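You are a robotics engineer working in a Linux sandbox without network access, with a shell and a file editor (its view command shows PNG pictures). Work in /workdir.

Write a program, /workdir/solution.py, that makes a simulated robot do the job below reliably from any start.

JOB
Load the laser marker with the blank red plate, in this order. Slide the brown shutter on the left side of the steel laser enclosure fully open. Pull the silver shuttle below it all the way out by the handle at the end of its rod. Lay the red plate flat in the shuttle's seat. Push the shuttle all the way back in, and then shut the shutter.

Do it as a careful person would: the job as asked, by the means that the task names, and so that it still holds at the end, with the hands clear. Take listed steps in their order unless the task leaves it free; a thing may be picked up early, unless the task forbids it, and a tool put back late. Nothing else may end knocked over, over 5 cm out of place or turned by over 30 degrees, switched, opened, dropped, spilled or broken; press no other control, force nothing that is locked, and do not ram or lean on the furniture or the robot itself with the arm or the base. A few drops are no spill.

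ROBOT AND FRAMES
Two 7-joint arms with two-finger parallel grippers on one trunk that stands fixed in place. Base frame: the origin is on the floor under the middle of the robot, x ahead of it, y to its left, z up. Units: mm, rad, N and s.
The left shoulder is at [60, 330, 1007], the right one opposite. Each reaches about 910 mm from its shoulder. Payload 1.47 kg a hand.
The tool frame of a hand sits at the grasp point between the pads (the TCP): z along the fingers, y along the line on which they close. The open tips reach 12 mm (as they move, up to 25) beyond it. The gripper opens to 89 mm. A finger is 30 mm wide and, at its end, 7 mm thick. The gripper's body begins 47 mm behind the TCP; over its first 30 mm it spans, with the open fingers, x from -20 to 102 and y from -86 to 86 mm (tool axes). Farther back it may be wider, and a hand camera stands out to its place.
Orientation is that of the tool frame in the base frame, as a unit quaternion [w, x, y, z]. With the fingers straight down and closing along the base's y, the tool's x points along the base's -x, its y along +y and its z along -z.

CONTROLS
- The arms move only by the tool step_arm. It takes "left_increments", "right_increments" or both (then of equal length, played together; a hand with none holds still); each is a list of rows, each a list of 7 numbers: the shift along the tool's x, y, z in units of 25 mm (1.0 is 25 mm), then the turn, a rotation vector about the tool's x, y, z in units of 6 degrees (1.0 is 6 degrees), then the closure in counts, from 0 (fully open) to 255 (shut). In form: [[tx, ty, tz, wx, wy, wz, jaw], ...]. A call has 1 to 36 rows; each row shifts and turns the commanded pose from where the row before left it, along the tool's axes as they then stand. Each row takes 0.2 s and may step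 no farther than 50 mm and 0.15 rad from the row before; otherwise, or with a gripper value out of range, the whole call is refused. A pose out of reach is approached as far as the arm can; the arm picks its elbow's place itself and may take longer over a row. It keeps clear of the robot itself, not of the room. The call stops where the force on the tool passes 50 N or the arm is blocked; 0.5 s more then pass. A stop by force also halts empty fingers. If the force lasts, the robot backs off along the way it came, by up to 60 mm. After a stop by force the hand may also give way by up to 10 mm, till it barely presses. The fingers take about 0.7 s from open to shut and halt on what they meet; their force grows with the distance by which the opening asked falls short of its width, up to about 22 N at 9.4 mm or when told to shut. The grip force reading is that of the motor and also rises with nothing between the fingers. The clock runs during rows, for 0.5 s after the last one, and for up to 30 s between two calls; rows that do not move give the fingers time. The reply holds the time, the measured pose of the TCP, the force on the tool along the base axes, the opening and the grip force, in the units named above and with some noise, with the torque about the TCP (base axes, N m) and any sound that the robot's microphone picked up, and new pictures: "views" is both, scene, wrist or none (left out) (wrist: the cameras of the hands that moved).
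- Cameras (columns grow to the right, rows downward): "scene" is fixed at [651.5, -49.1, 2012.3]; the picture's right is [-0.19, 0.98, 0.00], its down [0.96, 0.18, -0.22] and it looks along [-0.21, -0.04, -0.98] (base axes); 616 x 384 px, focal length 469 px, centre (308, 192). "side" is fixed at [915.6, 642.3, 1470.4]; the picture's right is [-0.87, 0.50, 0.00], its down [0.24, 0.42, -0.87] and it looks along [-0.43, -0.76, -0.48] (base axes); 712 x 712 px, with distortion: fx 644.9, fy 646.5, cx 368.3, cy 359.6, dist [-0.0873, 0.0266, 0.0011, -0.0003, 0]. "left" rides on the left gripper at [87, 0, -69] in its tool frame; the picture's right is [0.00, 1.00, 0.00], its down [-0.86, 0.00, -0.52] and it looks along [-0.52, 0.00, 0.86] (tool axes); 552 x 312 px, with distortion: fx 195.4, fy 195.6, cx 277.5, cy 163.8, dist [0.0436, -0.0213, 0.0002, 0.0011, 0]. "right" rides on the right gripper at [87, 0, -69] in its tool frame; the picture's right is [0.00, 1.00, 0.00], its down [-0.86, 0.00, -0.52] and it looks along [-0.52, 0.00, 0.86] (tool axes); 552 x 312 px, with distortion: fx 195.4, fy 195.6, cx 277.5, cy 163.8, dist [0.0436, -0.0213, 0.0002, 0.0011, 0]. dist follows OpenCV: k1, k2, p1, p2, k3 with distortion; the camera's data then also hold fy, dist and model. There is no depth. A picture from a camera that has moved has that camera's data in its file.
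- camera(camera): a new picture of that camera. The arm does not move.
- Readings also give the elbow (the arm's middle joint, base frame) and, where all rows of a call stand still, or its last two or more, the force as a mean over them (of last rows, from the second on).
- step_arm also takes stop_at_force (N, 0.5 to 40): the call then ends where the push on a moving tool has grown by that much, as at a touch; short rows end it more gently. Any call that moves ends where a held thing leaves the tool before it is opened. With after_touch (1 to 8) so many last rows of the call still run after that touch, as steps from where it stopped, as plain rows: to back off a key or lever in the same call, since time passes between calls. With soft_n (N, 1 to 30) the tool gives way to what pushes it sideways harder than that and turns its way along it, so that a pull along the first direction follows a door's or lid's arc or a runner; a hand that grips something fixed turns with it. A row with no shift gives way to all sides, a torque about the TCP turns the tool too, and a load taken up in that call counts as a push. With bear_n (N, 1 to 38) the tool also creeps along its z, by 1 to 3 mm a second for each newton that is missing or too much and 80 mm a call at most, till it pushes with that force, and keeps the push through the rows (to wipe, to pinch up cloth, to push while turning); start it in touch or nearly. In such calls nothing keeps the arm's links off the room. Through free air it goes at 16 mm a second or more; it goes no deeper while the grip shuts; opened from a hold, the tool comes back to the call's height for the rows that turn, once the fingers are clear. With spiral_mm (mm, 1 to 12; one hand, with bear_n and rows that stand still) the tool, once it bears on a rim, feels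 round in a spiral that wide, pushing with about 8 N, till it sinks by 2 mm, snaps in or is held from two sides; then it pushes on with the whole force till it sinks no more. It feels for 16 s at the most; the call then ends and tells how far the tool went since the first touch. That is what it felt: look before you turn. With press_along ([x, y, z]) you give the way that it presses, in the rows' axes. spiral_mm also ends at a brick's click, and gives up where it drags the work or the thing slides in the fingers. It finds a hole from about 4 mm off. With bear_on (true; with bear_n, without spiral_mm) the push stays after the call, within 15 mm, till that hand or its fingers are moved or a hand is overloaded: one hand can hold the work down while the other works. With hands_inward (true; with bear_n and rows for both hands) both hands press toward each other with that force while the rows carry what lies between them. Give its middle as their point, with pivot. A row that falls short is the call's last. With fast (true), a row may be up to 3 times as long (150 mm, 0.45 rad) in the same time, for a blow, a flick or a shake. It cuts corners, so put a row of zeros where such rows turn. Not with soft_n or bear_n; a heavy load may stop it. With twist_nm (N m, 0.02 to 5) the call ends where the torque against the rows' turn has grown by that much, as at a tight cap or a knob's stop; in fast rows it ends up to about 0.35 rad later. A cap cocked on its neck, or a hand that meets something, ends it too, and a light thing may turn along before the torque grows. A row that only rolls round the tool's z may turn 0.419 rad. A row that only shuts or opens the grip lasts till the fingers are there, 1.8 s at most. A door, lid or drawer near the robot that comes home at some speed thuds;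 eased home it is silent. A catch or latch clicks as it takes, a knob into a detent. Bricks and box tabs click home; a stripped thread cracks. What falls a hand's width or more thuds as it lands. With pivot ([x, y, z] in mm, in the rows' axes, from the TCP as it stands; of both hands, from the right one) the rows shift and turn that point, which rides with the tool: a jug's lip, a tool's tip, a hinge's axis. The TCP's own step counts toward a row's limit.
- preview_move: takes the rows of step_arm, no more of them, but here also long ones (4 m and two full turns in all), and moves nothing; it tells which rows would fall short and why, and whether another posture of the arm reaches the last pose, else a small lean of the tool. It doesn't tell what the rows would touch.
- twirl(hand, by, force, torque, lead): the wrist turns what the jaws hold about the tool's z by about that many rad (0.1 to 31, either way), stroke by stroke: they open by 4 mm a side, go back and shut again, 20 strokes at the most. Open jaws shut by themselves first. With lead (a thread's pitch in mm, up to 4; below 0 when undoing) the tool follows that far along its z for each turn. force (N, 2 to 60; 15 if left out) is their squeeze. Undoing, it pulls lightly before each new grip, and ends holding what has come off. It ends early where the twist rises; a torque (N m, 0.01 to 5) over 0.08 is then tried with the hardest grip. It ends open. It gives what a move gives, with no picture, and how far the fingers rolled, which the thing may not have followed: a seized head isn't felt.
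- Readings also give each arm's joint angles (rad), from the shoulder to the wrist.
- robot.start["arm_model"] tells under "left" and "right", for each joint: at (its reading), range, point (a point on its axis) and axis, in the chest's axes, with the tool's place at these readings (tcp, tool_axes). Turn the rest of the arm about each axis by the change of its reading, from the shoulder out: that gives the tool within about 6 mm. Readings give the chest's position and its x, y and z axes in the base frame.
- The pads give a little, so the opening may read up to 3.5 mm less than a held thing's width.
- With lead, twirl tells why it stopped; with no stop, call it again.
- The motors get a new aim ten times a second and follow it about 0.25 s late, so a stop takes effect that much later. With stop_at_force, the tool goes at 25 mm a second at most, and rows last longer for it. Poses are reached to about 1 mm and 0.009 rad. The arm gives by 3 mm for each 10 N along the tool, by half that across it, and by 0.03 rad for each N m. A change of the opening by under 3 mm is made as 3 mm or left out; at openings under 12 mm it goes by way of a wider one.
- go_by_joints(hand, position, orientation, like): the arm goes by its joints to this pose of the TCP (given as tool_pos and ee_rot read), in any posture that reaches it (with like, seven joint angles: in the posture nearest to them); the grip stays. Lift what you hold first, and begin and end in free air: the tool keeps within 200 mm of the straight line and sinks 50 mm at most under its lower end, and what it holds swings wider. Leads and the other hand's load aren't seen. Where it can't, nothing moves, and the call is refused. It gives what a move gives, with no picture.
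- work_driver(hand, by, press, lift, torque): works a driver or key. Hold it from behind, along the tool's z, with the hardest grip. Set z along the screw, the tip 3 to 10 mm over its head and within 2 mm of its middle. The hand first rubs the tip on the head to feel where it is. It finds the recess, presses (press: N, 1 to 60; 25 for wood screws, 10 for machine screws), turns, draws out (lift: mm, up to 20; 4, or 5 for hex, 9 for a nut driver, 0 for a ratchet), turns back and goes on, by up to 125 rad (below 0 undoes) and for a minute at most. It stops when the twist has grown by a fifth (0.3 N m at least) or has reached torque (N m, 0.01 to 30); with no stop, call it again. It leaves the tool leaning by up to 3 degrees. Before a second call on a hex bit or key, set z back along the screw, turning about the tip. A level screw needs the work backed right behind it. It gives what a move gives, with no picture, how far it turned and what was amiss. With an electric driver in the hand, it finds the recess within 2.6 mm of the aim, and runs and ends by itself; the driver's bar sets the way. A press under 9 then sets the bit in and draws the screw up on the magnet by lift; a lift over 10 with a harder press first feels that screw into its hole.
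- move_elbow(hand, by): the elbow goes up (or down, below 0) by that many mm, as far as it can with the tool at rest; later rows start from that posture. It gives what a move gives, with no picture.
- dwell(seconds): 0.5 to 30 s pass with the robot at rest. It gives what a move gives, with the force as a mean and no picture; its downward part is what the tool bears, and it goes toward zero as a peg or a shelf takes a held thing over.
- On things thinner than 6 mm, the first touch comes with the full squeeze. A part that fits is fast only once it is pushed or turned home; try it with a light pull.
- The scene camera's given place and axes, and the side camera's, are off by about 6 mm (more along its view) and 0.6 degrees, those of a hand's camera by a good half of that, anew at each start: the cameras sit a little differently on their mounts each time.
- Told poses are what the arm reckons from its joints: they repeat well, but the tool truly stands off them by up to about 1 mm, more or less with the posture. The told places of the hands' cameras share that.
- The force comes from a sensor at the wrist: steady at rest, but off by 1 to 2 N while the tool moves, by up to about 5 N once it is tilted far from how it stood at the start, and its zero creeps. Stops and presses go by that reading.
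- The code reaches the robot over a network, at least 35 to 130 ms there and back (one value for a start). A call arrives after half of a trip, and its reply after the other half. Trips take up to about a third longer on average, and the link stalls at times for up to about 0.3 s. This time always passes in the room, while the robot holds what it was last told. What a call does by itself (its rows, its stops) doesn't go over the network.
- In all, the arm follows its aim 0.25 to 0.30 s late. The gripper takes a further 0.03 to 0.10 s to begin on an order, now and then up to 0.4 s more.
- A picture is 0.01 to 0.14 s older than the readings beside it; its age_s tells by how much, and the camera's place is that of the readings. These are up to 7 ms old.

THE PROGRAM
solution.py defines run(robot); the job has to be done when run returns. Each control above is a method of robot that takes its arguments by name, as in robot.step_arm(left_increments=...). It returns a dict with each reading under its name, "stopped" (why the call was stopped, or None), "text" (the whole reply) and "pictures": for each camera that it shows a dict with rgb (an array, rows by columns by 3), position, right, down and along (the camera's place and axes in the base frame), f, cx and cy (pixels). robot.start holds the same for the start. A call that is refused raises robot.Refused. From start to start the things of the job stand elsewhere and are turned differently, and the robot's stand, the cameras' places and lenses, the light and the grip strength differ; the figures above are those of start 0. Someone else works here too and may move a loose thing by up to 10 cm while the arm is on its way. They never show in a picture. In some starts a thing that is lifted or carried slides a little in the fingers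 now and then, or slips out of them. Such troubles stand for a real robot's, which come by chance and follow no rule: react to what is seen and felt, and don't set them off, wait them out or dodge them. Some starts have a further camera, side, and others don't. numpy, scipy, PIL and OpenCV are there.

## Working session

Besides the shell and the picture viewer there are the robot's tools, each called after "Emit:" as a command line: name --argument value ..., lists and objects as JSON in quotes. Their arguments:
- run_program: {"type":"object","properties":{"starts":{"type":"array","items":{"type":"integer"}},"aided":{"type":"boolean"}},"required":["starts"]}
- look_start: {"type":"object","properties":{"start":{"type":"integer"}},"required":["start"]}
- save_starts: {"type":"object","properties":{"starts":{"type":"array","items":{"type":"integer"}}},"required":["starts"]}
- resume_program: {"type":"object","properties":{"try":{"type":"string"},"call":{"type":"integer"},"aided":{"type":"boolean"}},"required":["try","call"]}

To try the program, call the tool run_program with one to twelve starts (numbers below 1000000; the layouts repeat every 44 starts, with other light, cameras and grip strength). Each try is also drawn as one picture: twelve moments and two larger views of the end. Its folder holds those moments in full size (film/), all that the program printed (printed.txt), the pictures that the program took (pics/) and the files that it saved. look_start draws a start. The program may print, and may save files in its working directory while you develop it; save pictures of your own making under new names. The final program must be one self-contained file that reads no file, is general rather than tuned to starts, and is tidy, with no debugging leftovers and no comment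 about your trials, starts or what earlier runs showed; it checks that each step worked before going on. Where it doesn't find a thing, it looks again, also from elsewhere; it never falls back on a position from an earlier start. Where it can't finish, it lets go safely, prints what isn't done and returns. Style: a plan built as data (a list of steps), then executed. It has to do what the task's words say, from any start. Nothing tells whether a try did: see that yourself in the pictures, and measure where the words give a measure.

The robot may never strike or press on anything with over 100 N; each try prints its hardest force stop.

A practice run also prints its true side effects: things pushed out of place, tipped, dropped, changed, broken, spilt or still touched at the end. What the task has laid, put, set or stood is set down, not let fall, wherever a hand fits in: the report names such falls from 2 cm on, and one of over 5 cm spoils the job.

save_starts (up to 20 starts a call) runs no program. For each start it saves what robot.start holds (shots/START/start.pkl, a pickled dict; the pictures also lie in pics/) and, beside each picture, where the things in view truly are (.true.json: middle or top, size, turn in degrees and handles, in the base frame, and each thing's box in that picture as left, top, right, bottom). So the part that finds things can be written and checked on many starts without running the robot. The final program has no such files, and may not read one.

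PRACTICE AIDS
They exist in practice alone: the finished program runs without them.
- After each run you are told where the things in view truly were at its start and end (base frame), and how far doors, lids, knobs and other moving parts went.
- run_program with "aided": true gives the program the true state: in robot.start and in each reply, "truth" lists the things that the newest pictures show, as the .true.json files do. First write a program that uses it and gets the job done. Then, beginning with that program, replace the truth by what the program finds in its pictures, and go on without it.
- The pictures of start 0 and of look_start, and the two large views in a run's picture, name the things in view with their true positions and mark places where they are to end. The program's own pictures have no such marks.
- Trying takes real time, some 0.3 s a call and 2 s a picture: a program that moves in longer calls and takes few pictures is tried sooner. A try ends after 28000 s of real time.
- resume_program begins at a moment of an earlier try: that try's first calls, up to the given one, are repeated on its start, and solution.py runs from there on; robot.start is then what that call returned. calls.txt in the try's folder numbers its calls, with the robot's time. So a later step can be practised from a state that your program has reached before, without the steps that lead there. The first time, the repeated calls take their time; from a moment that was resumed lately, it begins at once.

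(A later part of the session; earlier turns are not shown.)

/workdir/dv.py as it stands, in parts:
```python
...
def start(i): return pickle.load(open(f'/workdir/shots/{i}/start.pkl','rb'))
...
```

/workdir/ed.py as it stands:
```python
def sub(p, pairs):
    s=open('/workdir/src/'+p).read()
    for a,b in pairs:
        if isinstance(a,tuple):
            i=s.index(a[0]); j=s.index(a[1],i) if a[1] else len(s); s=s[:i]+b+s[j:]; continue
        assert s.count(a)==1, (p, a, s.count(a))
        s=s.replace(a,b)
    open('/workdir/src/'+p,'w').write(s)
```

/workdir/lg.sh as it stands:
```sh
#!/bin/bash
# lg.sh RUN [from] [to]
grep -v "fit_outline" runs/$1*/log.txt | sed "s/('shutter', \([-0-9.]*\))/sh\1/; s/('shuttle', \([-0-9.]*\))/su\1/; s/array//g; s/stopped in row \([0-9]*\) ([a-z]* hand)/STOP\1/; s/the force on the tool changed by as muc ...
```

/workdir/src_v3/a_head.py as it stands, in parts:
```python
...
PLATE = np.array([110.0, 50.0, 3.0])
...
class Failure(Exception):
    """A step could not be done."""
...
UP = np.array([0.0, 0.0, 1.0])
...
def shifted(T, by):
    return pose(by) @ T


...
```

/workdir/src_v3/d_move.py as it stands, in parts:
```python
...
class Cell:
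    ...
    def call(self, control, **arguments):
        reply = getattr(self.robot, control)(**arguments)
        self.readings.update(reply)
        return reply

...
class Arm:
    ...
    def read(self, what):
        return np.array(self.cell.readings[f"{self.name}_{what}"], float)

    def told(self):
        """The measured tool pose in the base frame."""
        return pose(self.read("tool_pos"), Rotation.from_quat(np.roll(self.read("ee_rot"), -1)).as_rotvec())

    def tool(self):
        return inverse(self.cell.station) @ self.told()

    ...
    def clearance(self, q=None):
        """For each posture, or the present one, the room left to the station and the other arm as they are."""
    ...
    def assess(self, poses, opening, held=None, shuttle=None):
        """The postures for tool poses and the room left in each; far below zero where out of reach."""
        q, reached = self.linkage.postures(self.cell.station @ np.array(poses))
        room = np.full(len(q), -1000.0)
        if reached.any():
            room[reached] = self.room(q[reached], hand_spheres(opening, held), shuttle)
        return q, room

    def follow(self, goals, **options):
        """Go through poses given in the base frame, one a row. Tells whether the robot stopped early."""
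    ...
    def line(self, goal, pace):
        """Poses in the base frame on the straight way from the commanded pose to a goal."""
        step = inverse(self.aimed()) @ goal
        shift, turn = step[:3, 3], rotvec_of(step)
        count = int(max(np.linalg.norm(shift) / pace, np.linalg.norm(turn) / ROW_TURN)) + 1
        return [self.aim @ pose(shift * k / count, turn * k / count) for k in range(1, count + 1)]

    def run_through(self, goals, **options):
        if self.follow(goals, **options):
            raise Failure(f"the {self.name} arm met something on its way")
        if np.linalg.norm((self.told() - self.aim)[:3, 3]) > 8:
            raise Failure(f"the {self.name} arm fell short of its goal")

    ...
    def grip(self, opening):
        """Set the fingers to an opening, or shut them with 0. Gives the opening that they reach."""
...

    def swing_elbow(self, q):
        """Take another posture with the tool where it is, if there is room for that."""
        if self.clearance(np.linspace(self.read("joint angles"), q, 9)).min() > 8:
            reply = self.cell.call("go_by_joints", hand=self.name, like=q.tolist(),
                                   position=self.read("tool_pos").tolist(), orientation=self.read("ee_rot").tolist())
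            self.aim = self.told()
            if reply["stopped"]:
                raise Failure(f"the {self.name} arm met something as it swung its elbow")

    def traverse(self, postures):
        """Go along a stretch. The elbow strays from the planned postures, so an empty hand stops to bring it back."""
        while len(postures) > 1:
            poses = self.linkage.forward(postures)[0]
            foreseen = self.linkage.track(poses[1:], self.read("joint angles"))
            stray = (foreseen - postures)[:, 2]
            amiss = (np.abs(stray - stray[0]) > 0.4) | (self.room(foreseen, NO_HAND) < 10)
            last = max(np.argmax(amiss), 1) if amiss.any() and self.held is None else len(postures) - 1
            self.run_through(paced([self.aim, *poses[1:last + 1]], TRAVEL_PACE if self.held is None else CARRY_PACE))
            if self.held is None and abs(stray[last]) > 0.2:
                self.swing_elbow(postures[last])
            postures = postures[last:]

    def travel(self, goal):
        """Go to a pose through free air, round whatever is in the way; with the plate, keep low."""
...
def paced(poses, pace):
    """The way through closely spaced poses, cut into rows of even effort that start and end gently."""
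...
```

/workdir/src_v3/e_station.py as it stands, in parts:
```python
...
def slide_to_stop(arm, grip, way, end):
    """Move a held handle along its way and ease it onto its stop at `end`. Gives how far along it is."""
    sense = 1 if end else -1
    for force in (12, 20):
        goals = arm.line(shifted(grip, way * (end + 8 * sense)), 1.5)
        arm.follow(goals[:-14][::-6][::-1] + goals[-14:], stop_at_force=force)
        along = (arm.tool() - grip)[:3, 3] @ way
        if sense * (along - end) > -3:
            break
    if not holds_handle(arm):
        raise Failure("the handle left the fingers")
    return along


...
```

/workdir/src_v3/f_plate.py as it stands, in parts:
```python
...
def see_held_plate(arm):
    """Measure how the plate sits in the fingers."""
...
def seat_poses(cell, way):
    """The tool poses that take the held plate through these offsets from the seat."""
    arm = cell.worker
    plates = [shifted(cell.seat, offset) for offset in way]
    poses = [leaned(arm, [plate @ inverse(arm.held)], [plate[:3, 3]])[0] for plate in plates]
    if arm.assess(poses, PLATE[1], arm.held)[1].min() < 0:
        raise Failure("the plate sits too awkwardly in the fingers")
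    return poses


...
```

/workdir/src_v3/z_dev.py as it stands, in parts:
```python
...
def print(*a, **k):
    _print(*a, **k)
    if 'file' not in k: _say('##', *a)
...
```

```bash
cd /workdir && python3 - <<'E'
from ed import sub
sub('f_plate.py', [("    if arm.assess(poses, PLATE[1], arm.held)[1].min() < 0:\n", "    if arm.assess([shifted(T, 5 * UP) for T in poses], PLATE[1], arm.held)[1].min() < 0:\n")])
sub('e_station.py', [("""        goals = arm.line(shifted(grip, way * (end + 8 * sense)), 1.5)
        arm.follow(goals[:-14][::-6][::-1] + goals[-14:], stop_at_force=force)
""", """        goals = arm.line(shifted(grip, way * (end + 8 * sense)), 0.9)
        arm.follow(goals[:-18][::-10][::-1] + goals[-18:], stop_at_force=force)
""")])
sub('d_move.py', [(("    def swing_elbow(self, q):", "    def traverse("), '''    def swing_elbow(self, q):
        """Take another posture with the tool where it is, if there is room for that and the robot agrees."""
        if self.clearance(np.linspace(self.read("joint angles"), q, 9)).min() < 8:
            return
        try:
            reply = self.cell.call("go_by_joints", hand=self.name, like=q.tolist(),
                                   position=self.read("tool_pos").tolist(), orientation=self.read("ee_rot").tolist())
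        except self.cell.robot.Refused:
            return
        self.aim = self.told()
        if reply["stopped"]:
            raise Failure(f"the {self.name} arm met something as it swung its elbow")

''')])
E
cat > x2.py <<'E'

# ======== experiment: let the plate go on the way in, once
_lay = lay_plate
_dropped = []
def lay_plate(cell, way):
    if _dropped:
        return _lay(cell, way)
    _dropped.append(1)
    arm = cell.worker
    arm.travel(seat_poses(cell, way)[0])
    see_held_plate(arm)
    goals = paced([arm.aim, *cell.station @ seat_poses(cell, way)[:-1]], 10)
    seed = int(np.asarray(cell.robot.start['pictures']['scene']['rgb']).astype(np.int64).sum())
    k = int(np.random.default_rng(seed).integers(4, len(goals)))
    arm.run_through(goals[:k])
    held = arm.held
    print('DROP at row', k, 'of', len(goals), (arm.tool() @ held)[:3, 3].round(0))
    arm.grip(62)
    arm.held = held
    arm.opening = 0
    arm.follow([arm.aim] * 2)
E
./build.sh x2.py
```

```text
(no output)
```

Emit:
run_program --starts '[1,2,7,10,12,13,15,19,20,21]' --aided true

```text
start 1: the program ran to its end; ended at 220 s after 99 calls; force stops 0; side effects: none; picture: runs/015_start1/film.png
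truly, at the start (base frame, mm): laser shutter middle [614.0, -431.0, 999.0], slid to -0.0 (shut 0.0, open 100.0); marking shuttle middle [611.0, -484.0, 948.0], slid to 0.0 (shut 0.0, open 150.0); blank plate middle [524.0, 12.0, 901.0], turned 15.0 degrees; blank plate middle [610.0, 23.0, 901.0], turned -90.0 degrees; electric screwdriver middle [875.0, -119.0, 1102.0], turned -90.0 degrees
truly, at the end (base frame, mm): laser shutter middle [614.0, -431.0, 999.0], slid to -0.0 (shut 0.0, open 100.0); marking shuttle middle [611.0, -484.0, 948.0], slid to -0.0 (shut 0.0, open 150.0); blank plate middle [612.0, -519.0, 955.0], turned -89.0 degrees
truly, parts that move: laser shutter slides from 0 (shut) to 100 (open) mm: -0 at the start, -0 to 100 on the way, -0 at the end; marking shuttle slides from 0 (shut) to 150 (open) mm: 0 at the start, 0 to 150 on the way, -0 at the end
find the laser marker
have the red plate within reach
slide the shutter fully open
pull the shuttle all the way out
lay the red plate flat in the seat
DROP at row 6 of 26 [-89. 108. 972.]
  the plate left the fingers
push the shuttle all the way in
shut the shutter
take the hands clear
The laser marker is loaded.

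start 2: the program ran to its end; ended at 303 s after 146 calls; force stops 0; side effects: none; picture: runs/015_start2/film.png
truly, at the start (base frame, mm): laser shutter middle [614.0, -331.0, 999.0], slid to -0.0 (shut 0.0, open 100.0); marking shuttle middle [611.0, -384.0, 948.0], slid to 0.0 (shut 0.0, open 150.0); blank plate middle [520.0, -105.0, 901.0], turned 173.0 degrees; blank plate middle [610.0, 159.0, 901.0], turned -90.0 degrees; electric screwdriver middle [875.0, -19.0, 1102.0], turned -90.0 degrees
truly, at the end (base frame, mm): laser shutter middle [614.0, -331.0, 999.0], slid to -0.0 (shut 0.0, open 100.0); marking shuttle middle [611.0, -384.0, 948.0], slid to -0.0 (shut 0.0, open 150.0); blank plate middle [612.0, -420.0, 955.0], turned 90.0 degrees
truly, parts that move: laser shutter slides from 0 (shut) to 100 (open) mm: -0 at the start, -0 to 100 on the way, -0 at the end; marking shuttle slides from 0 (shut) to 150 (open) mm: 0 at the start, 0 to 150 on the way, -0 at the end
find the laser marker
have the red plate within reach
slide the shutter fully open
pull the shuttle all the way out
lay the red plate flat in the seat
DROP at row 10 of 26 [-58.  85. 973.]
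  the plate left the fingers
push the shuttle all the way in
shut the shutter
take the hands clear
The laser marker is loaded.

start 7: the program ran to its end; ended at 291 s after 160 calls; force stops 0; side effects: none; picture: runs/015_start7/film.png
truly, at the start (base frame, mm): laser shutter middle [614.0, -431.0, 999.0], slid to -0.0 (shut 0.0, open 100.0); marking shuttle middle [611.0, -484.0, 948.0], slid to 0.0 (shut 0.0, open 150.0); blank plate middle [662.0, -39.0, 901.0], turned 14.0 degrees; blank plate middle [563.0, 90.0, 901.0], turned -90.0 degrees
truly, at the end (base frame, mm): laser shutter middle [614.0, -431.0, 999.0], slid to -0.0 (shut 0.0, open 100.0); marking shuttle middle [611.0, -484.0, 948.0], slid to -0.0 (shut 0.0, open 150.0); blank plate middle [611.0, -521.0, 955.0], turned 91.0 degrees; shuttle seat top [611.0, -520.0, 954.0], turned -90.0 degrees
truly, parts that move: laser shutter slides from 0 (shut) to 100 (open) mm: -0 at the start, -0 to 100 on the way, -0 at the end; marking shuttle slides from 0 (shut) to 150 (open) mm: 0 at the start, 0 to 150 on the way, -0 at the end
find the laser marker
have the red plate within reach
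slide the shutter fully open
pull the shuttle all the way out
lay the red plate flat in the seat
  the plate lies 29 mm from where it was expected
  the plate lies 77 mm from where it was expected
DROP at row 17 of 26 [  2.  65. 971.]
  the plate left the fingers
  the plate is not where it was
  the plate is not where it was
push the shuttle all the way in
shut the shutter
take the hands clear
The laser marker is loaded.

start 10: the program ran to its end; ended at 217 s after 119 calls; force stops 0; side effects: none; picture: runs/015_start10/film.png
truly, at the start (base frame, mm): laser shutter middle [564.0, -381.0, 999.0], slid to -0.0 (shut 0.0, open 100.0); marking shuttle middle [561.0, -434.0, 948.0], slid to 0.0 (shut 0.0, open 150.0); blank plate middle [509.0, -130.0, 901.0], turned 8.0 degrees
truly, at the end (base frame, mm): laser shutter middle [564.0, -381.0, 999.0], slid to -0.0 (shut 0.0, open 100.0); marking shuttle middle [561.0, -434.0, 948.0], slid to -0.0 (shut 0.0, open 150.0); blank plate middle [562.0, -470.0, 955.0], turned -89.0 degrees
truly, parts that move: laser shutter slides from 0 (shut) to 100 (open) mm: -0 at the start, -0 to 100 on the way, -0 at the end; marking shuttle slides from 0 (shut) to 150 (open) mm: 0 at the start, 0 to 150 on the way, -0 at the end
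find the laser marker
have the red plate within reach
slide the shutter fully open
pull the shuttle all the way out
lay the red plate flat in the seat
  the plate lies 87 mm from where it was expected
  the plate left the fingers
DROP at row 15 of 26 [-12.  70. 970.]
  the plate left the fingers
push the shuttle all the way in
shut the shutter
take the hands clear
The laser marker is loaded.

start 12: the program ran to its end; ended at 258 s after 135 calls; force stops 0; side effects: none; picture: runs/015_start12/film.png
truly, at the start (base frame, mm): laser shutter middle [664.0, -381.0, 999.0], slid to -0.0 (shut 0.0, open 100.0); marking shuttle middle [661.0, -434.0, 948.0], slid to 0.0 (shut 0.0, open 150.0); blank plate middle [583.0, 65.0, 901.0], turned -112.0 degrees; blank plate middle [660.0, 216.0, 901.0], turned -90.0 degrees
truly, at the end (base frame, mm): laser shutter middle [664.0, -381.0, 999.0], slid to -0.0 (shut 0.0, open 100.0); marking shuttle middle [661.0, -434.0, 948.0], slid to -0.0 (shut 0.0, open 150.0); blank plate middle [661.0, -470.0, 955.0], turned -90.0 degrees
truly, parts that move: laser shutter slides from 0 (shut) to 100 (open) mm: -0 at the start, -0 to 100 on the way, -0 at the end; marking shuttle slides from 0 (shut) to 150 (open) mm: 0 at the start, 0 to 150 on the way, -0 at the end
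find the laser marker
have the red plate within reach
slide the shutter fully open
pull the shuttle all the way out
lay the red plate flat in the seat
  the plate lies 14 mm from where it was expected
  the plate left the fingers
  the plate left the fingers
  the plate left the fingers
push the shuttle all the way in
shut the shutter
take the hands clear
The laser marker is loaded.

start 13: the program ran to its end; ended at 174 s after 82 calls; force stops 0; side effects: plate is still touched; picture: runs/015_start13/film.png
truly, at the start (base frame, mm): laser shutter middle [614.0, -331.0, 999.0], slid to -0.0 (shut 0.0, open 100.0); marking shuttle middle [611.0, -384.0, 948.0], slid to 0.0 (shut 0.0, open 150.0); blank plate middle [553.0, -15.0, 901.0], turned 147.0 degrees; blank plate middle [542.0, 190.0, 901.0], turned -90.0 degrees; electric screwdriver middle [875.0, -19.0, 1102.0], turned -90.0 degrees
truly, at the end (base frame, mm): laser shutter middle [614.0, -331.0, 1098.0], slid to 99.5 (shut 0.0, open 100.0); marking shuttle middle [611.0, -384.0, 948.0], slid to -0.0 (shut 0.0, open 150.0); blank plate middle [201.0, -565.0, 1284.0], turned -140.0 degrees
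truly, parts that move: laser shutter slides from 0 (shut) to 100 (open) mm: -0 at the start, -0 to 100 on the way, 99.5 at the end; marking shuttle slides from 0 (shut) to 150 (open) mm: 0 at the start, 0 to 150 on the way, -0 at the end
find the laser marker
have the red plate within reach
slide the shutter fully open
pull the shuttle all the way out
lay the red plate flat in the seat
DROP at row 12 of 26 [-41.  73. 972.]
  the plate left the fingers
  the plate lies 6 mm from where it was expected
  there is no place to set the plate down
  there is no place to set the plate down
  there is no place to set the plate down
  there is no place to set the plate down
  there is no place to set the plate down
  there is no place to set the plate down
  there is no place to set the plate down
  there is no place to set the plate down
  there is no place to set the plate down
  there is no place to set the plate down
  there is no place to set the plate down
  there is no place to set the plate down
Not done: lay the red plate flat in the seat; push the shuttle all the way in; shut the shutter; take the hands clear

start 15: the program ran to its end; ended at 212 s after 116 calls; force stops 0; side effects: none; picture: runs/015_start15/film.png
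truly, at the start (base frame, mm): laser shutter middle [664.0, -431.0, 999.0], slid to -0.0 (shut 0.0, open 100.0); marking shuttle middle [661.0, -484.0, 948.0], slid to 0.0 (shut 0.0, open 150.0); blank plate middle [659.0, -17.0, 901.0], turned -39.0 degrees
truly, at the end (base frame, mm): laser shutter middle [664.0, -431.0, 999.0], slid to -0.0 (shut 0.0, open 100.0); marking shuttle middle [661.0, -484.0, 948.0], slid to -0.0 (shut 0.0, open 150.0); blank plate middle [662.0, -520.0, 955.0], turned -89.0 degrees
truly, parts that move: laser shutter slides from 0 (shut) to 100 (open) mm: -0 at the start, -0 to 100 on the way, -0 at the end; marking shuttle slides from 0 (shut) to 150 (open) mm: 0 at the start, 0 to 150 on the way, -0 at the end
find the laser marker
have the red plate within reach
slide the shutter fully open
pull the shuttle all the way out
lay the red plate flat in the seat
  the plate left the fingers
  the plate left the fingers
push the shuttle all the way in
shut the shutter
take the hands clear
The laser marker is loaded.

start 19: the program ran to its end; ended at 201 s after 104 calls; force stops 0; side effects: none; picture: runs/015_start19/film.png
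truly, at the start (base frame, mm): laser shutter middle [664.0, -381.0, 999.0], slid to -0.0 (shut 0.0, open 100.0); marking shuttle middle [661.0, -434.0, 948.0], slid to 0.0 (shut 0.0, open 150.0); blank plate middle [592.0, -3.0, 901.0], turned -58.0 degrees
truly, at the end (base frame, mm): laser shutter middle [664.0, -381.0, 999.0], slid to -0.0 (shut 0.0, open 100.0); marking shuttle middle [661.0, -434.0, 948.0], slid to -0.0 (shut 0.0, open 150.0); blank plate middle [661.0, -470.0, 955.0], turned -90.0 degrees
truly, parts that move: laser shutter slides from 0 (shut) to 100 (open) mm: -0 at the start, -0 to 100 on the way, -0 at the end; marking shuttle slides from 0 (shut) to 150 (open) mm: 0 at the start, 0 to 150 on the way, -0 at the end
find the laser marker
have the red plate within reach
slide the shutter fully open
pull the shuttle all the way out
lay the red plate flat in the seat
  the plate left the fingers
push the shuttle all the way in
shut the shutter
take the hands clear
The laser marker is loaded.

start 20: the program ran to its end; ended at 768 s after 380 calls; force stops 0; side effects: none; picture: runs/015_start20/film.png
truly, at the start (base frame, mm): laser shutter middle [664.0, -381.0, 999.0], slid to -0.0 (shut 0.0, open 100.0); marking shuttle middle [661.0, -434.0, 948.0], slid to 0.0 (shut 0.0, open 150.0); blank plate middle [578.0, 29.0, 901.0], turned 12.0 degrees
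truly, at the end (base frame, mm): laser shutter middle [664.0, -381.0, 1098.0], slid to 99.4 (shut 0.0, open 100.0); marking shuttle middle [661.0, -284.0, 948.0], slid to 150.0 (shut 0.0, open 150.0); blank plate middle [664.0, -305.0, 957.0], turned 90.0 degrees; shuttle seat top [661.0, -320.0, 954.0], turned -90.0 degrees
truly, parts that move: laser shutter slides from 0 (shut) to 100 (open) mm: -0 at the start, -0 to 100 on the way, 99.4 at the end; marking shuttle slides from 0 (shut) to 150 (open) mm: 0 at the start, 0 to 150 on the way, 150 at the end
find the laser marker
have the red plate within reach
slide the shutter fully open
pull the shuttle all the way out
lay the red plate flat in the seat
  the plate lies 74 mm from where it was expected
DROP at row 25 of 26 [  1. -12. 970.]
  the plate left the fingers
  the fingers missed the plate
  the fingers missed the plate
  the fingers missed the plate
  the fingers missed the plate
  the fingers missed the plate
  the fingers missed the plate
  the fingers missed the plate
  the fingers missed the plate
  the fingers missed the plate
  the fingers missed the plate
  the fingers missed the plate
  the fingers missed the plate
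Not done: lay the red plate flat in the seat; push the shuttle all the way in; shut the shutter; take the hands clear

start 21: the program ran to its end; ended at 326 s after 194 calls; force stops 0; side effects: none; picture: runs/015_start21/film.png
truly, at the start (base frame, mm): laser shutter middle [714.0, -381.0, 999.0], slid to -0.0 (shut 0.0, open 100.0); marking shuttle middle [711.0, -434.0, 948.0], slid to 0.0 (shut 0.0, open 150.0); blank plate middle [619.0, -46.0, 901.0], turned -113.0 degrees; blank plate middle [639.0, 140.0, 901.0], turned -90.0 degrees
truly, at the end (base frame, mm): laser shutter middle [714.0, -381.0, 1098.0], slid to 99.4 (shut 0.0, open 100.0); marking shuttle middle [711.0, -434.0, 948.0], slid to -0.0 (shut 0.0, open 150.0); blank plate middle [671.0, -249.0, 907.0], turned -89.0 degrees
truly, parts that move: laser shutter slides from 0 (shut) to 100 (open) mm: -0 at the start, -0 to 100 on the way, 99.4 at the end; marking shuttle slides from 0 (shut) to 150 (open) mm: 0 at the start, 0 to 150 on the way, -0 at the end
find the laser marker
have the red plate within reach
slide the shutter fully open
pull the shuttle all the way out
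lay the red plate flat in the seat
DROP at row 21 of 26 [  1.  27. 971.]
  the plate left the fingers
  the plate left the fingers
  the plate is not where it was
  the plate is not where it was
  the plate is not where it was
  the plate is not where it was
  the plate is not where it was
  the plate is not where it was
  the plate is not where it was
  the plate is not where it was
  the plate is not where it was
  the plate is not where it was
  the plate is not where it was
Not done: lay the red plate flat in the seat; push the shuttle all the way in; shut the shutter; take the hands clear
```

```bash
cd /workdir; n=$(W=200 ./lg.sh 015_start13 | grep -n DROP | cut -d: -f1); W=200 ./lg.sh 015_start13 $n $((n+85)) | cut -c1-200
```

```text
## DROP at row 12 of 26 [-41. 73. 972.]
106.2 r grip<lay_plate<load_plate 2 [-42.8 95.5 992.7] q [ 0.63 0.22 -0.31 1.71 0.05 1.21 -1.26] F [-0.2 -0.2 0.1] w 62.0 room 20/91 
107.7 r lay_plate<load_plate 2 [-42.9 95.5 992.7] q [ 0.63 0.22 -0.31 1.71 0.05 1.21 -1.26] F [-0.2 -0.2 0.1] w 0.0 room 6/91 
## the plate left the fingers
109.3 r grip<examine<find_plate 2 [-42.9 95.5 992.6] q [ 0.63 0.22 -0.31 1.71 0.05 1.21 -1.26] F [-0.3 -0.2 0.1] w 88.9 room 27/91 
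110.5 r traverse<travel<examine 3 [ -41.5 59.5 1020.5] q [ 0.58 0.19 -0.33 1.67 0.06 1.29 -1.33] F [-0.3 -0.1 -0.1] w 88.9 room 48/83 
 pic 11 right see_plate<examine<find_plate [sh99.5, su149.8, ([-48.7, 76.1, 924.0], 73.0, 24), ([-70.1, 431.0, 901.0], -90.0, 0)]
 poses_from_corners [(([-50. , 72.6, 14.2]), ([ 26.8, 20.4, -105.4])), (([-48.6, 69.9, 15. ]), ([ 17.7, -17.3, -105. ]))] 
 fit_plate None 
 fit_plate (([-48.7, 75.5, 925.5]), ([ 22.1, 9.9, -106.9])) 
 handover_spot (([-100., 170., 903.]), ([ 0., 0., 30.])) cpu 0.3
 pick right (-1, 40, -18) (([-48.7, 75.5, 925.5]), ([ 22.1, 9.9, -106.9])) blue (([-69., 422., 903.]), ([ 0., 0., 90.]))
112.3 r grip<pick_plate<pick_plate 2 [ -41.6 59.5 1020.5] q [ 0.58 0.19 -0.33 1.67 0.06 1.29 -1.32] F [-0.4 -0.2 0.1] w 66.0 room 39/84 
113.9 r traverse<travel<come_down_on 5 [-71.3 61.5 993.5] q [ 0.57 -0.11 -0.33 2.18 0.22 0.79 -1.25] F [-0.3 -0.1 -0.1] w 66.0 room 17/17 
 pic 12 right see_plate<come_down_on<pick_plate [sh99.5, su149.8, ([-48.7, 76.1, 924.0], 73.0, 24), ([-70.1, 431.0, 901.0], -90.0, 0)]
 poses_from_corners [(([-46.2, 71.2, 13.5]), ([ 18.3, -10.5, -103.8])), (([-49.4, 69.2, 15.7]), ([ 7.5, 32.6, -101.6]))] 
 fit_plate None 
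 fit_plate (([-47.9, 75.1, 924.1]), ([ 23.6, -1. , -106.7])) 
## the plate lies 6 mm from where it was expected
116.1 r grip<take_handle<slide_shuttle 2 [-71.3 61.2 993.1] q [ 0.57 -0.11 -0.33 2.18 0.22 0.79 -1.25] F [-0.2 -0.1 0. ] w 46.0 room 15/17 
117.9 r traverse<travel<take_handle 6 [ 0.2 106.9 1011.2] q [ 0.64 0.45 -0.35 1.35 0.04 1.42 -1.25] F [-0.4 -0. 0.3] w 46.0 room 24/123 
120.6 r move<take_handle<slide_shuttle 5 [ 0. 152.8 984.5] q [ 0.68 0.52 -0.32 1.3 0.04 1.39 -1.18] F [-0.3 -0. 0. ] w 46.0 room 9/137 
121.8 r grip<take_handle<slide_shuttle 2 [ -0.1 152.9 984.4] q [ 0.68 0.52 -0.32 1.3 0.04 1.39 -1.18] F [1.2 0.9 0. ] w 21.6 room -3/137 
132.1 r slide_to_stop<slide_shuttle<bring_plate_near 34 [ 0.7 3. 984.3] q [ 0.52 0.33 -0.37 1.59 -0.01 1.26 -1.4 ] F [-0.2 0.7 0. ] w 21.6 room 1/43 STOP34: ['heard: click']
133.7 r grip<slide_shuttle<bring_plate_near 2 [ 0.7 3. 984.3] q [ 0.52 0.33 -0.37 1.59 -0.01 1.26 -1.4 ] F [-0.2 -0. -0.1] w 46.0 room 8/43 
135.4 r move<slide_shuttle<bring_plate_near 5 [ -0.5 47.2 1011.5] q [ 0.56 0.36 -0.34 1.47 -0. 1.36 -1.32] F [-0.2 -0.1 -0.1] w 46.0 room 23/91 
 handover_spot (([-100., 210., 903.]), ([ 0., 0., -90.])) cpu 0.4
 pick right (1, 10, 32) (([-47.9, 75.1, 924.1]), ([ 23.6, -1. , -106.7])) blue (([-69., 422., 903.]), ([ 0., 0., 90.]))
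137.0 r grip<pick_plate<pick_plate 2 [ -0.5 47. 1011.3] q [ 0.56 0.36 -0.34 1.47 -0. 1.36 -1.32] F [-0.2 -0.3 -0.1] w 66.0 room 30/91 
138.3 r traverse<travel<come_down_on 3 [ -37.1 65.2 1034.9] q [ 0.61 0.24 -0.32 1.55 -0.04 1.39 -1.25] F [-0.3 -0.1 -0.3] w 66.0 room 45/115 
144.7 r traverse<travel<come_down_on 29 [ -67.3 44.5 1005.1] q [ 0.97 0.46 -0.69 1.46 -0.13 1.64 1.71] F [ 0. -0.2 -0.2] w 66.0 room 19/162 
146.0 r untwist 0 [ -67.5 44.6 1005.1] q [ 0.69 0.39 -0.3 1.45 -0.27 1.66 1.82] 
147.9 r traverse<travel<come_down_on 6 [ -70.9 41.6 1000. ] q [ 0.75 0.43 -0.37 1.45 -0.28 1.68 2.28] F [-0.2 -0.5 0.5] w 66.0 room 21/145 
 pic 13 right see_plate<come_down_on<pick_plate [sh99.5, su-0.0, ([-48.7, 76.1, 924.0], 73.0, 24), ([-70.1, 431.0, 901.0], -90.0, 0)]
 poses_from_corners [(([-46.3, 82.6, 1.2]), ([ 22.8, 3.4, -105.4]))] 
 fit_plate None 
 fit_plate None 
 fit_plate (([-48.4, 78. , 921. ]), ([ 24.9, 0.2, -107.1])) 
150.3 r move<come_down_on<pick_plate 4 [-57.5 49.9 966.8] q [ 0.75 0.5 -0.36 1.44 -0.28 1.63 2.3 ] F [0.2 0.1 0. ] w 66.0 room 7/143 
 pic 14 right see_plate<come_down_on<pick_plate [sh99.5, su-0.0, ([-48.7, 76.1, 924.0], 73.0, 24), ([-70.1, 431.0, 901.0], -90.0, 0)]
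 poses_from_corners [(([-48.5, 78.8, 10.1]), ([ 26.9, 1.2, -106.8]))] 
 fit_plate None 
 fit_plate None 
 fit_plate (([-48.8, 76.6, 922.7]), ([ 27.9, -0.5, -106.4])) 
151.4 r move<come_down_on<pick_plate 1 [-57.2 50.1 970.3] q [ 0.75 0.55 -0.36 1.38 -0.3 1.7 2.29] F [ 0.5 -0.9 0.4] w 66.0 room 10/140 
155.2 r feel<pick_plate<pick_plate 16 [-57.3 50.1 953.6] q [ 0.75 0.56 -0.36 1.41 -0.3 1.66 2.31] F [-0. 0.1 0. ] w 66.0 room -0/136 
156.0 r move<pick_plate<pick_plate 1 [-57.3 50.2 959.1] q [ 0.75 0.56 -0.36 1.4 -0.3 1.67 2.3 ] F [-0. 0.1 0. ] w 66.0 room 4/138 
157.4 r grip<pick_plate<pick_plate 2 [-57.3 50.3 959.3] q [ 0.75 0.56 -0.36 1.4 -0.3 1.67 2.3 ] F [0.1 0. 0. ] w 49.9 room 7/138 
158.8 r move<pick_plate<pick_plate 4 [-57.2 50. 969.3] q [ 0.75 0.55 -0.36 1.38 -0.3 1.69 2.29] F [ 0. -0.1 -0.5] w 49.9 room -2/140 
162.7 r move<withdraw<pick_plate 11 [-57.1 131. 982.7] q [ 0.79 0.75 -0.33 1. -0.24 1.9 2.33] F [-0.1 -0.4 -0.2] w 49.9 room 14/132 
 pic 15 right see_held_plate<pick_plate<pick_plate [sh99.5, su-0.0, ([-49.0, 157.1, 948.0], 72.0, 24), ([-70.1, 431.0, 901.0], -90.0, 0)]
 poses_from_corners [(([-0. , -0.6, -3.5]), ([ 6.1, 0.1, -2. ]))] 
 fit_plate (([-38. , 0.6, 10.2]), ([ 1.2, -2. , 3.7])) 
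 handover_spot None 
## there is no place to set the plate down
 handover_spot None 
## there is no place to set the plate down
 handover_spot None 
## there is no place to set the plate down
 handover_spot None 
## there is no place to set the plate down
 handover_spot None 
## there is no place to set the plate down
 handover_spot None 
## there is no place to set the plate down
 handover_spot None 
## there is no place to set the plate down
 handover_spot None 
## there is no place to set the plate down
 handover_spot None 
## there is no place to set the plate down
 handover_spot None 
## there is no place to set the plate down
 handover_spot None 
## there is no place to set the plate down
 handover_spot None 
## there is no place to set the plate down
170.0 r traverse<travel<park 27 [-317.5 -76.8 1231.3] q [ 0.72 -0.56 -0.34 1.69 -0.17 2.12 0.27] F [ 0. 0. -0.6] w 49.9 room 69/95 
173.9 r traverse<travel<park 16 [-375.3 -297.8 1296.8] q [ 0.94 -0.79 -0.59 1.31 -0.64 2.43 -0.71] F [ 0.2 -0.2 -0.5] w 49.9 room 93/175 
## Not done: lay the red plate flat in the seat; push the shuttle all the way in; shut the shutter; take the hands clear
```

```bash
cd /workdir && n=$(W=200 ./lg.sh 015_start20 | grep -n DROP | cut -d: -f1); W=200 ./lg.sh 015_start20 $n $((n+50)) | cut -c1-200
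```

```text
## DROP at row 25 of 26 [ 1. -12. 970.]
121.6 r grip<lay_plate<load_plate 2 [ 0.4 11.2 990.5] q [ 0.3 0.46 -0.28 1.39 0.12 1.31 -1.56] F [0.4 0.7 0. ] w 62.1 room 11/37 
123.0 r lay_plate<load_plate 2 [ 0.4 11.2 990.5] q [ 0.3 0.46 -0.28 1.39 0.12 1.31 -1.56] F [0.4 0.7 0.1] w 0.0 room 7/37 
## the plate left the fingers
124.3 r grip<back_off 2 [ 0.4 11.2 990.4] q [ 0.3 0.46 -0.28 1.39 0.12 1.31 -1.56] F [0.3 0.7 0. ] w 13.9 room 6/37 
126.5 r move<withdraw<back_off 5 [ -0.1 11.3 1029.9] q [ 0.28 0.46 -0.28 1.27 0.12 1.42 -1.55] F [0.4 0.5 0.2] w 13.9 room 16/66 
128.3 r traverse<travel<park 3 [ -32.3 50.4 1049.5] q [ 0.36 0.35 -0.26 1.37 0.08 1.42 -1.46] F [ 0.2 0.6 -0.1] w 13.9 room 56/94 
130.9 r traverse<travel<park 10 [-241.3 -52.3 1215.9] q [ 0.37 -0.3 -0.3 1.61 -0.1 1.82 -1.08] F [0.8 0.6 0.3] w 13.9 room 54/79 
133.6 r traverse<travel<park 10 [-426.5 -247.1 1295.7] q [ 0.16 -0.51 -0.52 1.39 -0.29 2.18 -1.17] F [ 0.7 0.4 -0.1] w 13.9 room 144/221 
135.1 r untwist 0 [-426.3 -247.3 1295.5] q [-0.44 -0.4 -0.25 1.4 -0.11 2.12 -1.42] 
136.2 l grip<examine<find_plate 2 [-429.7 826.1 1296.8] q [-1. -0.38 0.07 1.4 0.03 2.12 1.52] F [0. 0. 0.3] w 88.7 room 199/199 
140.9 l traverse<travel<examine 20 [-220.9 364.5 1141. ] q [-0.43 -0.56 0.86 1.98 0.26 1.17 0.83] F [-0. 0.1 0.2] w 88.7 room 169/223 
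142.4 l untwist 0 [-220.5 364.7 1141.1] q [ 0.18 -0.35 0.44 1.99 -0.11 1.14 1.11] 
145.7 l traverse<travel<examine 13 [ -94.2 85.8 1046.1] q [ 0.35 0.53 0.59 1.47 -0.5 0.58 0.33] F [ 0.3 -0.1 -0.2] w 88.7 room 63/165 
146.9 l untwist 0 [ -93.8 85.6 1046.3] q [ 0.59 0.47 0.27 1.48 -0.22 0.54 0.16] 
 pic 13 left see_plate<examine<find_plate [sh99.4, su150.0, ([0.9, -11.5, 957.0], 90.0, 2)]
 poses_from_corners [(([ 2.3, -9.7, 50.2]), ([ -2.5, -3.3, -88.6])), (([-0.2, 0.7, 51.3]), ([ 39.6, 37.4, -108.1]))] 
 fit_plate None 
 fit_plate (([ -0.4, -6.6, 961. ]), ([ -0.9, -0.1, -89.9])) 
 pick right (-1, 0, 32) (([ -0.4, -6.6, 961. ]), ([ -0.9, -0.1, -89.9])) blue (([ -1., 535., 903.]), ([ 0., 0., 90.]))
148.7 r grip<pick_plate<pick_plate 2 [-426.4 -247.3 1295.6] q [-0.44 -0.4 -0.25 1.4 -0.11 2.12 -1.42] F [0.2 0.3 0.1] w 66.7 room 144/218 
151.8 l traverse<travel<park 12 [-215.3 354.1 1134.4] q [ 0.57 -0.3 0.13 2. -0.25 1.11 1.21] F [ 0.2 -0.2 -0.2] w 88.7 room 161/232 
153.2 l untwist 0 [-215.6 353.7 1134.8] q [ 0.1 -0.35 0.51 2. -0.07 1.09 1.07] 
157.9 l traverse<travel<park 20 [-424.4 814. 1292.2] q [-0.51 -0.42 -0.18 1.45 -0.09 2.1 1.68] F [0.1 0.1 0.4] w 88.7 room 217/217 
159.6 l untwist 0 [-424.2 814.1 1292.2] q [-1.22 -0.43 0.21 1.44 0.1 2.11 1.42] 
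160.6 l traverse<travel<park 2 [-429.1 825.7 1297.4] q [-1.23 -0.39 0.21 1.39 0.09 2.13 1.45] F [-0.1 -0.1 0.3] w 88.7 room 192/192 
164.0 r traverse<travel<come_down_on 13 [-178.8 -7.2 1160.1] q [-0.12 -0.15 0.16 1.64 0.04 1.64 -1.34] F [0.9 0.2 0.3] w 66.7 room 62/67 
165.4 r untwist 0 [-178.9 -7.6 1159.9] q [ 0.3 -0.15 -0.21 1.64 -0.01 1.64 -1.29] 
167.9 r traverse<travel<come_down_on 9 [ -0.3 34.3 998.5] q [ 0.25 0.46 -0.18 1.34 0.1 1.35 -1.51] F [-0. 0.8 -0.1] w 66.7 room 19/53 
 pic 14 right see_plate<come_down_on<pick_plate [sh99.4, su150.0, ([0.9, -11.5, 957.0], 90.0, 2)]
 poses_from_corners [(([ 0.8, -2.3, 49.4]), ([-18.2, -1.3, -90. ]))] 
 fit_plate None 
 fit_plate (([ 1.1, -12.3, 958.1]), ([ -1.7, -0.3, -89.8])) 
169.6 r move<come_down_on<pick_plate 2 [ 1.5 18.3 987.2] q [ 0.22 0.47 -0.18 1.36 0.11 1.32 -1.54] F [-0. 0.6 0.1] w 66.7 room 10/34 
 pic 15 right see_plate<come_down_on<pick_plate [sh99.4, su150.0, ([0.9, -11.5, 957.0], 90.0, 2)]
 poses_from_corners [(([ 0.6, -3.8, 49.2]), ([-18.8, -1.8, -90.9]))] 
 fit_plate None 
 fit_plate (([ 1.2, -12.3, 958.1]), ([ -1.7, -0.3, -89.8])) 
170.6 r move<come_down_on<pick_plate 1 [ 1.4 18.5 987.7] q [ 0.22 0.47 -0.18 1.36 0.11 1.32 -1.54] F [0.1 0.6 0.1] w 66.7 room 11/35 
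174.2 r feel<pick_plate<pick_plate 17 [ 1.3 18.8 976. ] q [ 0.22 0.47 -0.18 1.39 0.11 1.29 -1.54] F [0.6 0.4 0.7] w 66.7 room -1/26 STOP15: 
175.1 r move<pick_plate<pick_plate 1 [ 1.1 19. 978.8] q [ 0.22 0.47 -0.18 1.39 0.11 1.3 -1.54] F [0.5 0.5 0.5] w 66.7 room 1/27 
180.9 r grip<pick_plate<pick_plate 2 [ 2.5 18.5 983.3] q [ 0.22 0.47 -0.18 1.36 0.12 1.31 -1.54] F [0.5 1.1 5.8] w 0.0 room -0/29 
## the fingers missed the plate
182.6 r grip<back_off 2 [ 2.5 18.3 984.2] q [ 0.22 0.47 -0.18 1.36 0.11 1.31 -1.54] F [0.3 0.8 2.2] w 13.9 room 1/30 
184.9 r move<withdraw<back_off 6 [ 1.4 18. 1018.2] q [ 0.21 0.47 -0.17 1.27 0.11 1.41 -1.54] F [0.3 0.8 0.1] w 13.9 room 20/59 
187.5 r traverse<travel<park 8 [-117.6 36.7 1196. ] q [ 0.26 0.15 -0.14 1.19 0.05 1.8 -1.44] F [0.2 0.7 0.1] w 13.9 room 85/85 
191.1 r traverse<travel<park 15 [-424.3 -248.4 1296.9] q [-0.04 -0.44 -0.45 1.38 -0.22 2.16 -1.27] F [ 1.2 0.7 -0.6] w 13.9 room 141/218 
192.5 r untwist 0 [-424.3 -248.4 1296.5] q [-0.45 -0.38 -0.24 1.39 -0.11 2.13 -1.43] 
193.5 l grip<examine<find_plate 2 [-428.9 825.8 1296.9] q [-1.23 -0.38 0.21 1.39 0.09 2.13 1.45] F [0. 0. 0.1] w 88.7 room 192/192 
198.2 l traverse<travel<examine 19 [-228.1 361.1 1145.3] q [-0.67 -0.75 0.94 1.95 0.5 1.28 0.74] F [ 0.4 -0.2 0.1] w 88.7 room 175/213 
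199.9 l untwist 0 [-228.1 360.9 1145.2] q [ 0.09 -0.38 0.51 1.97 -0.06 1.17 1.17] 
```

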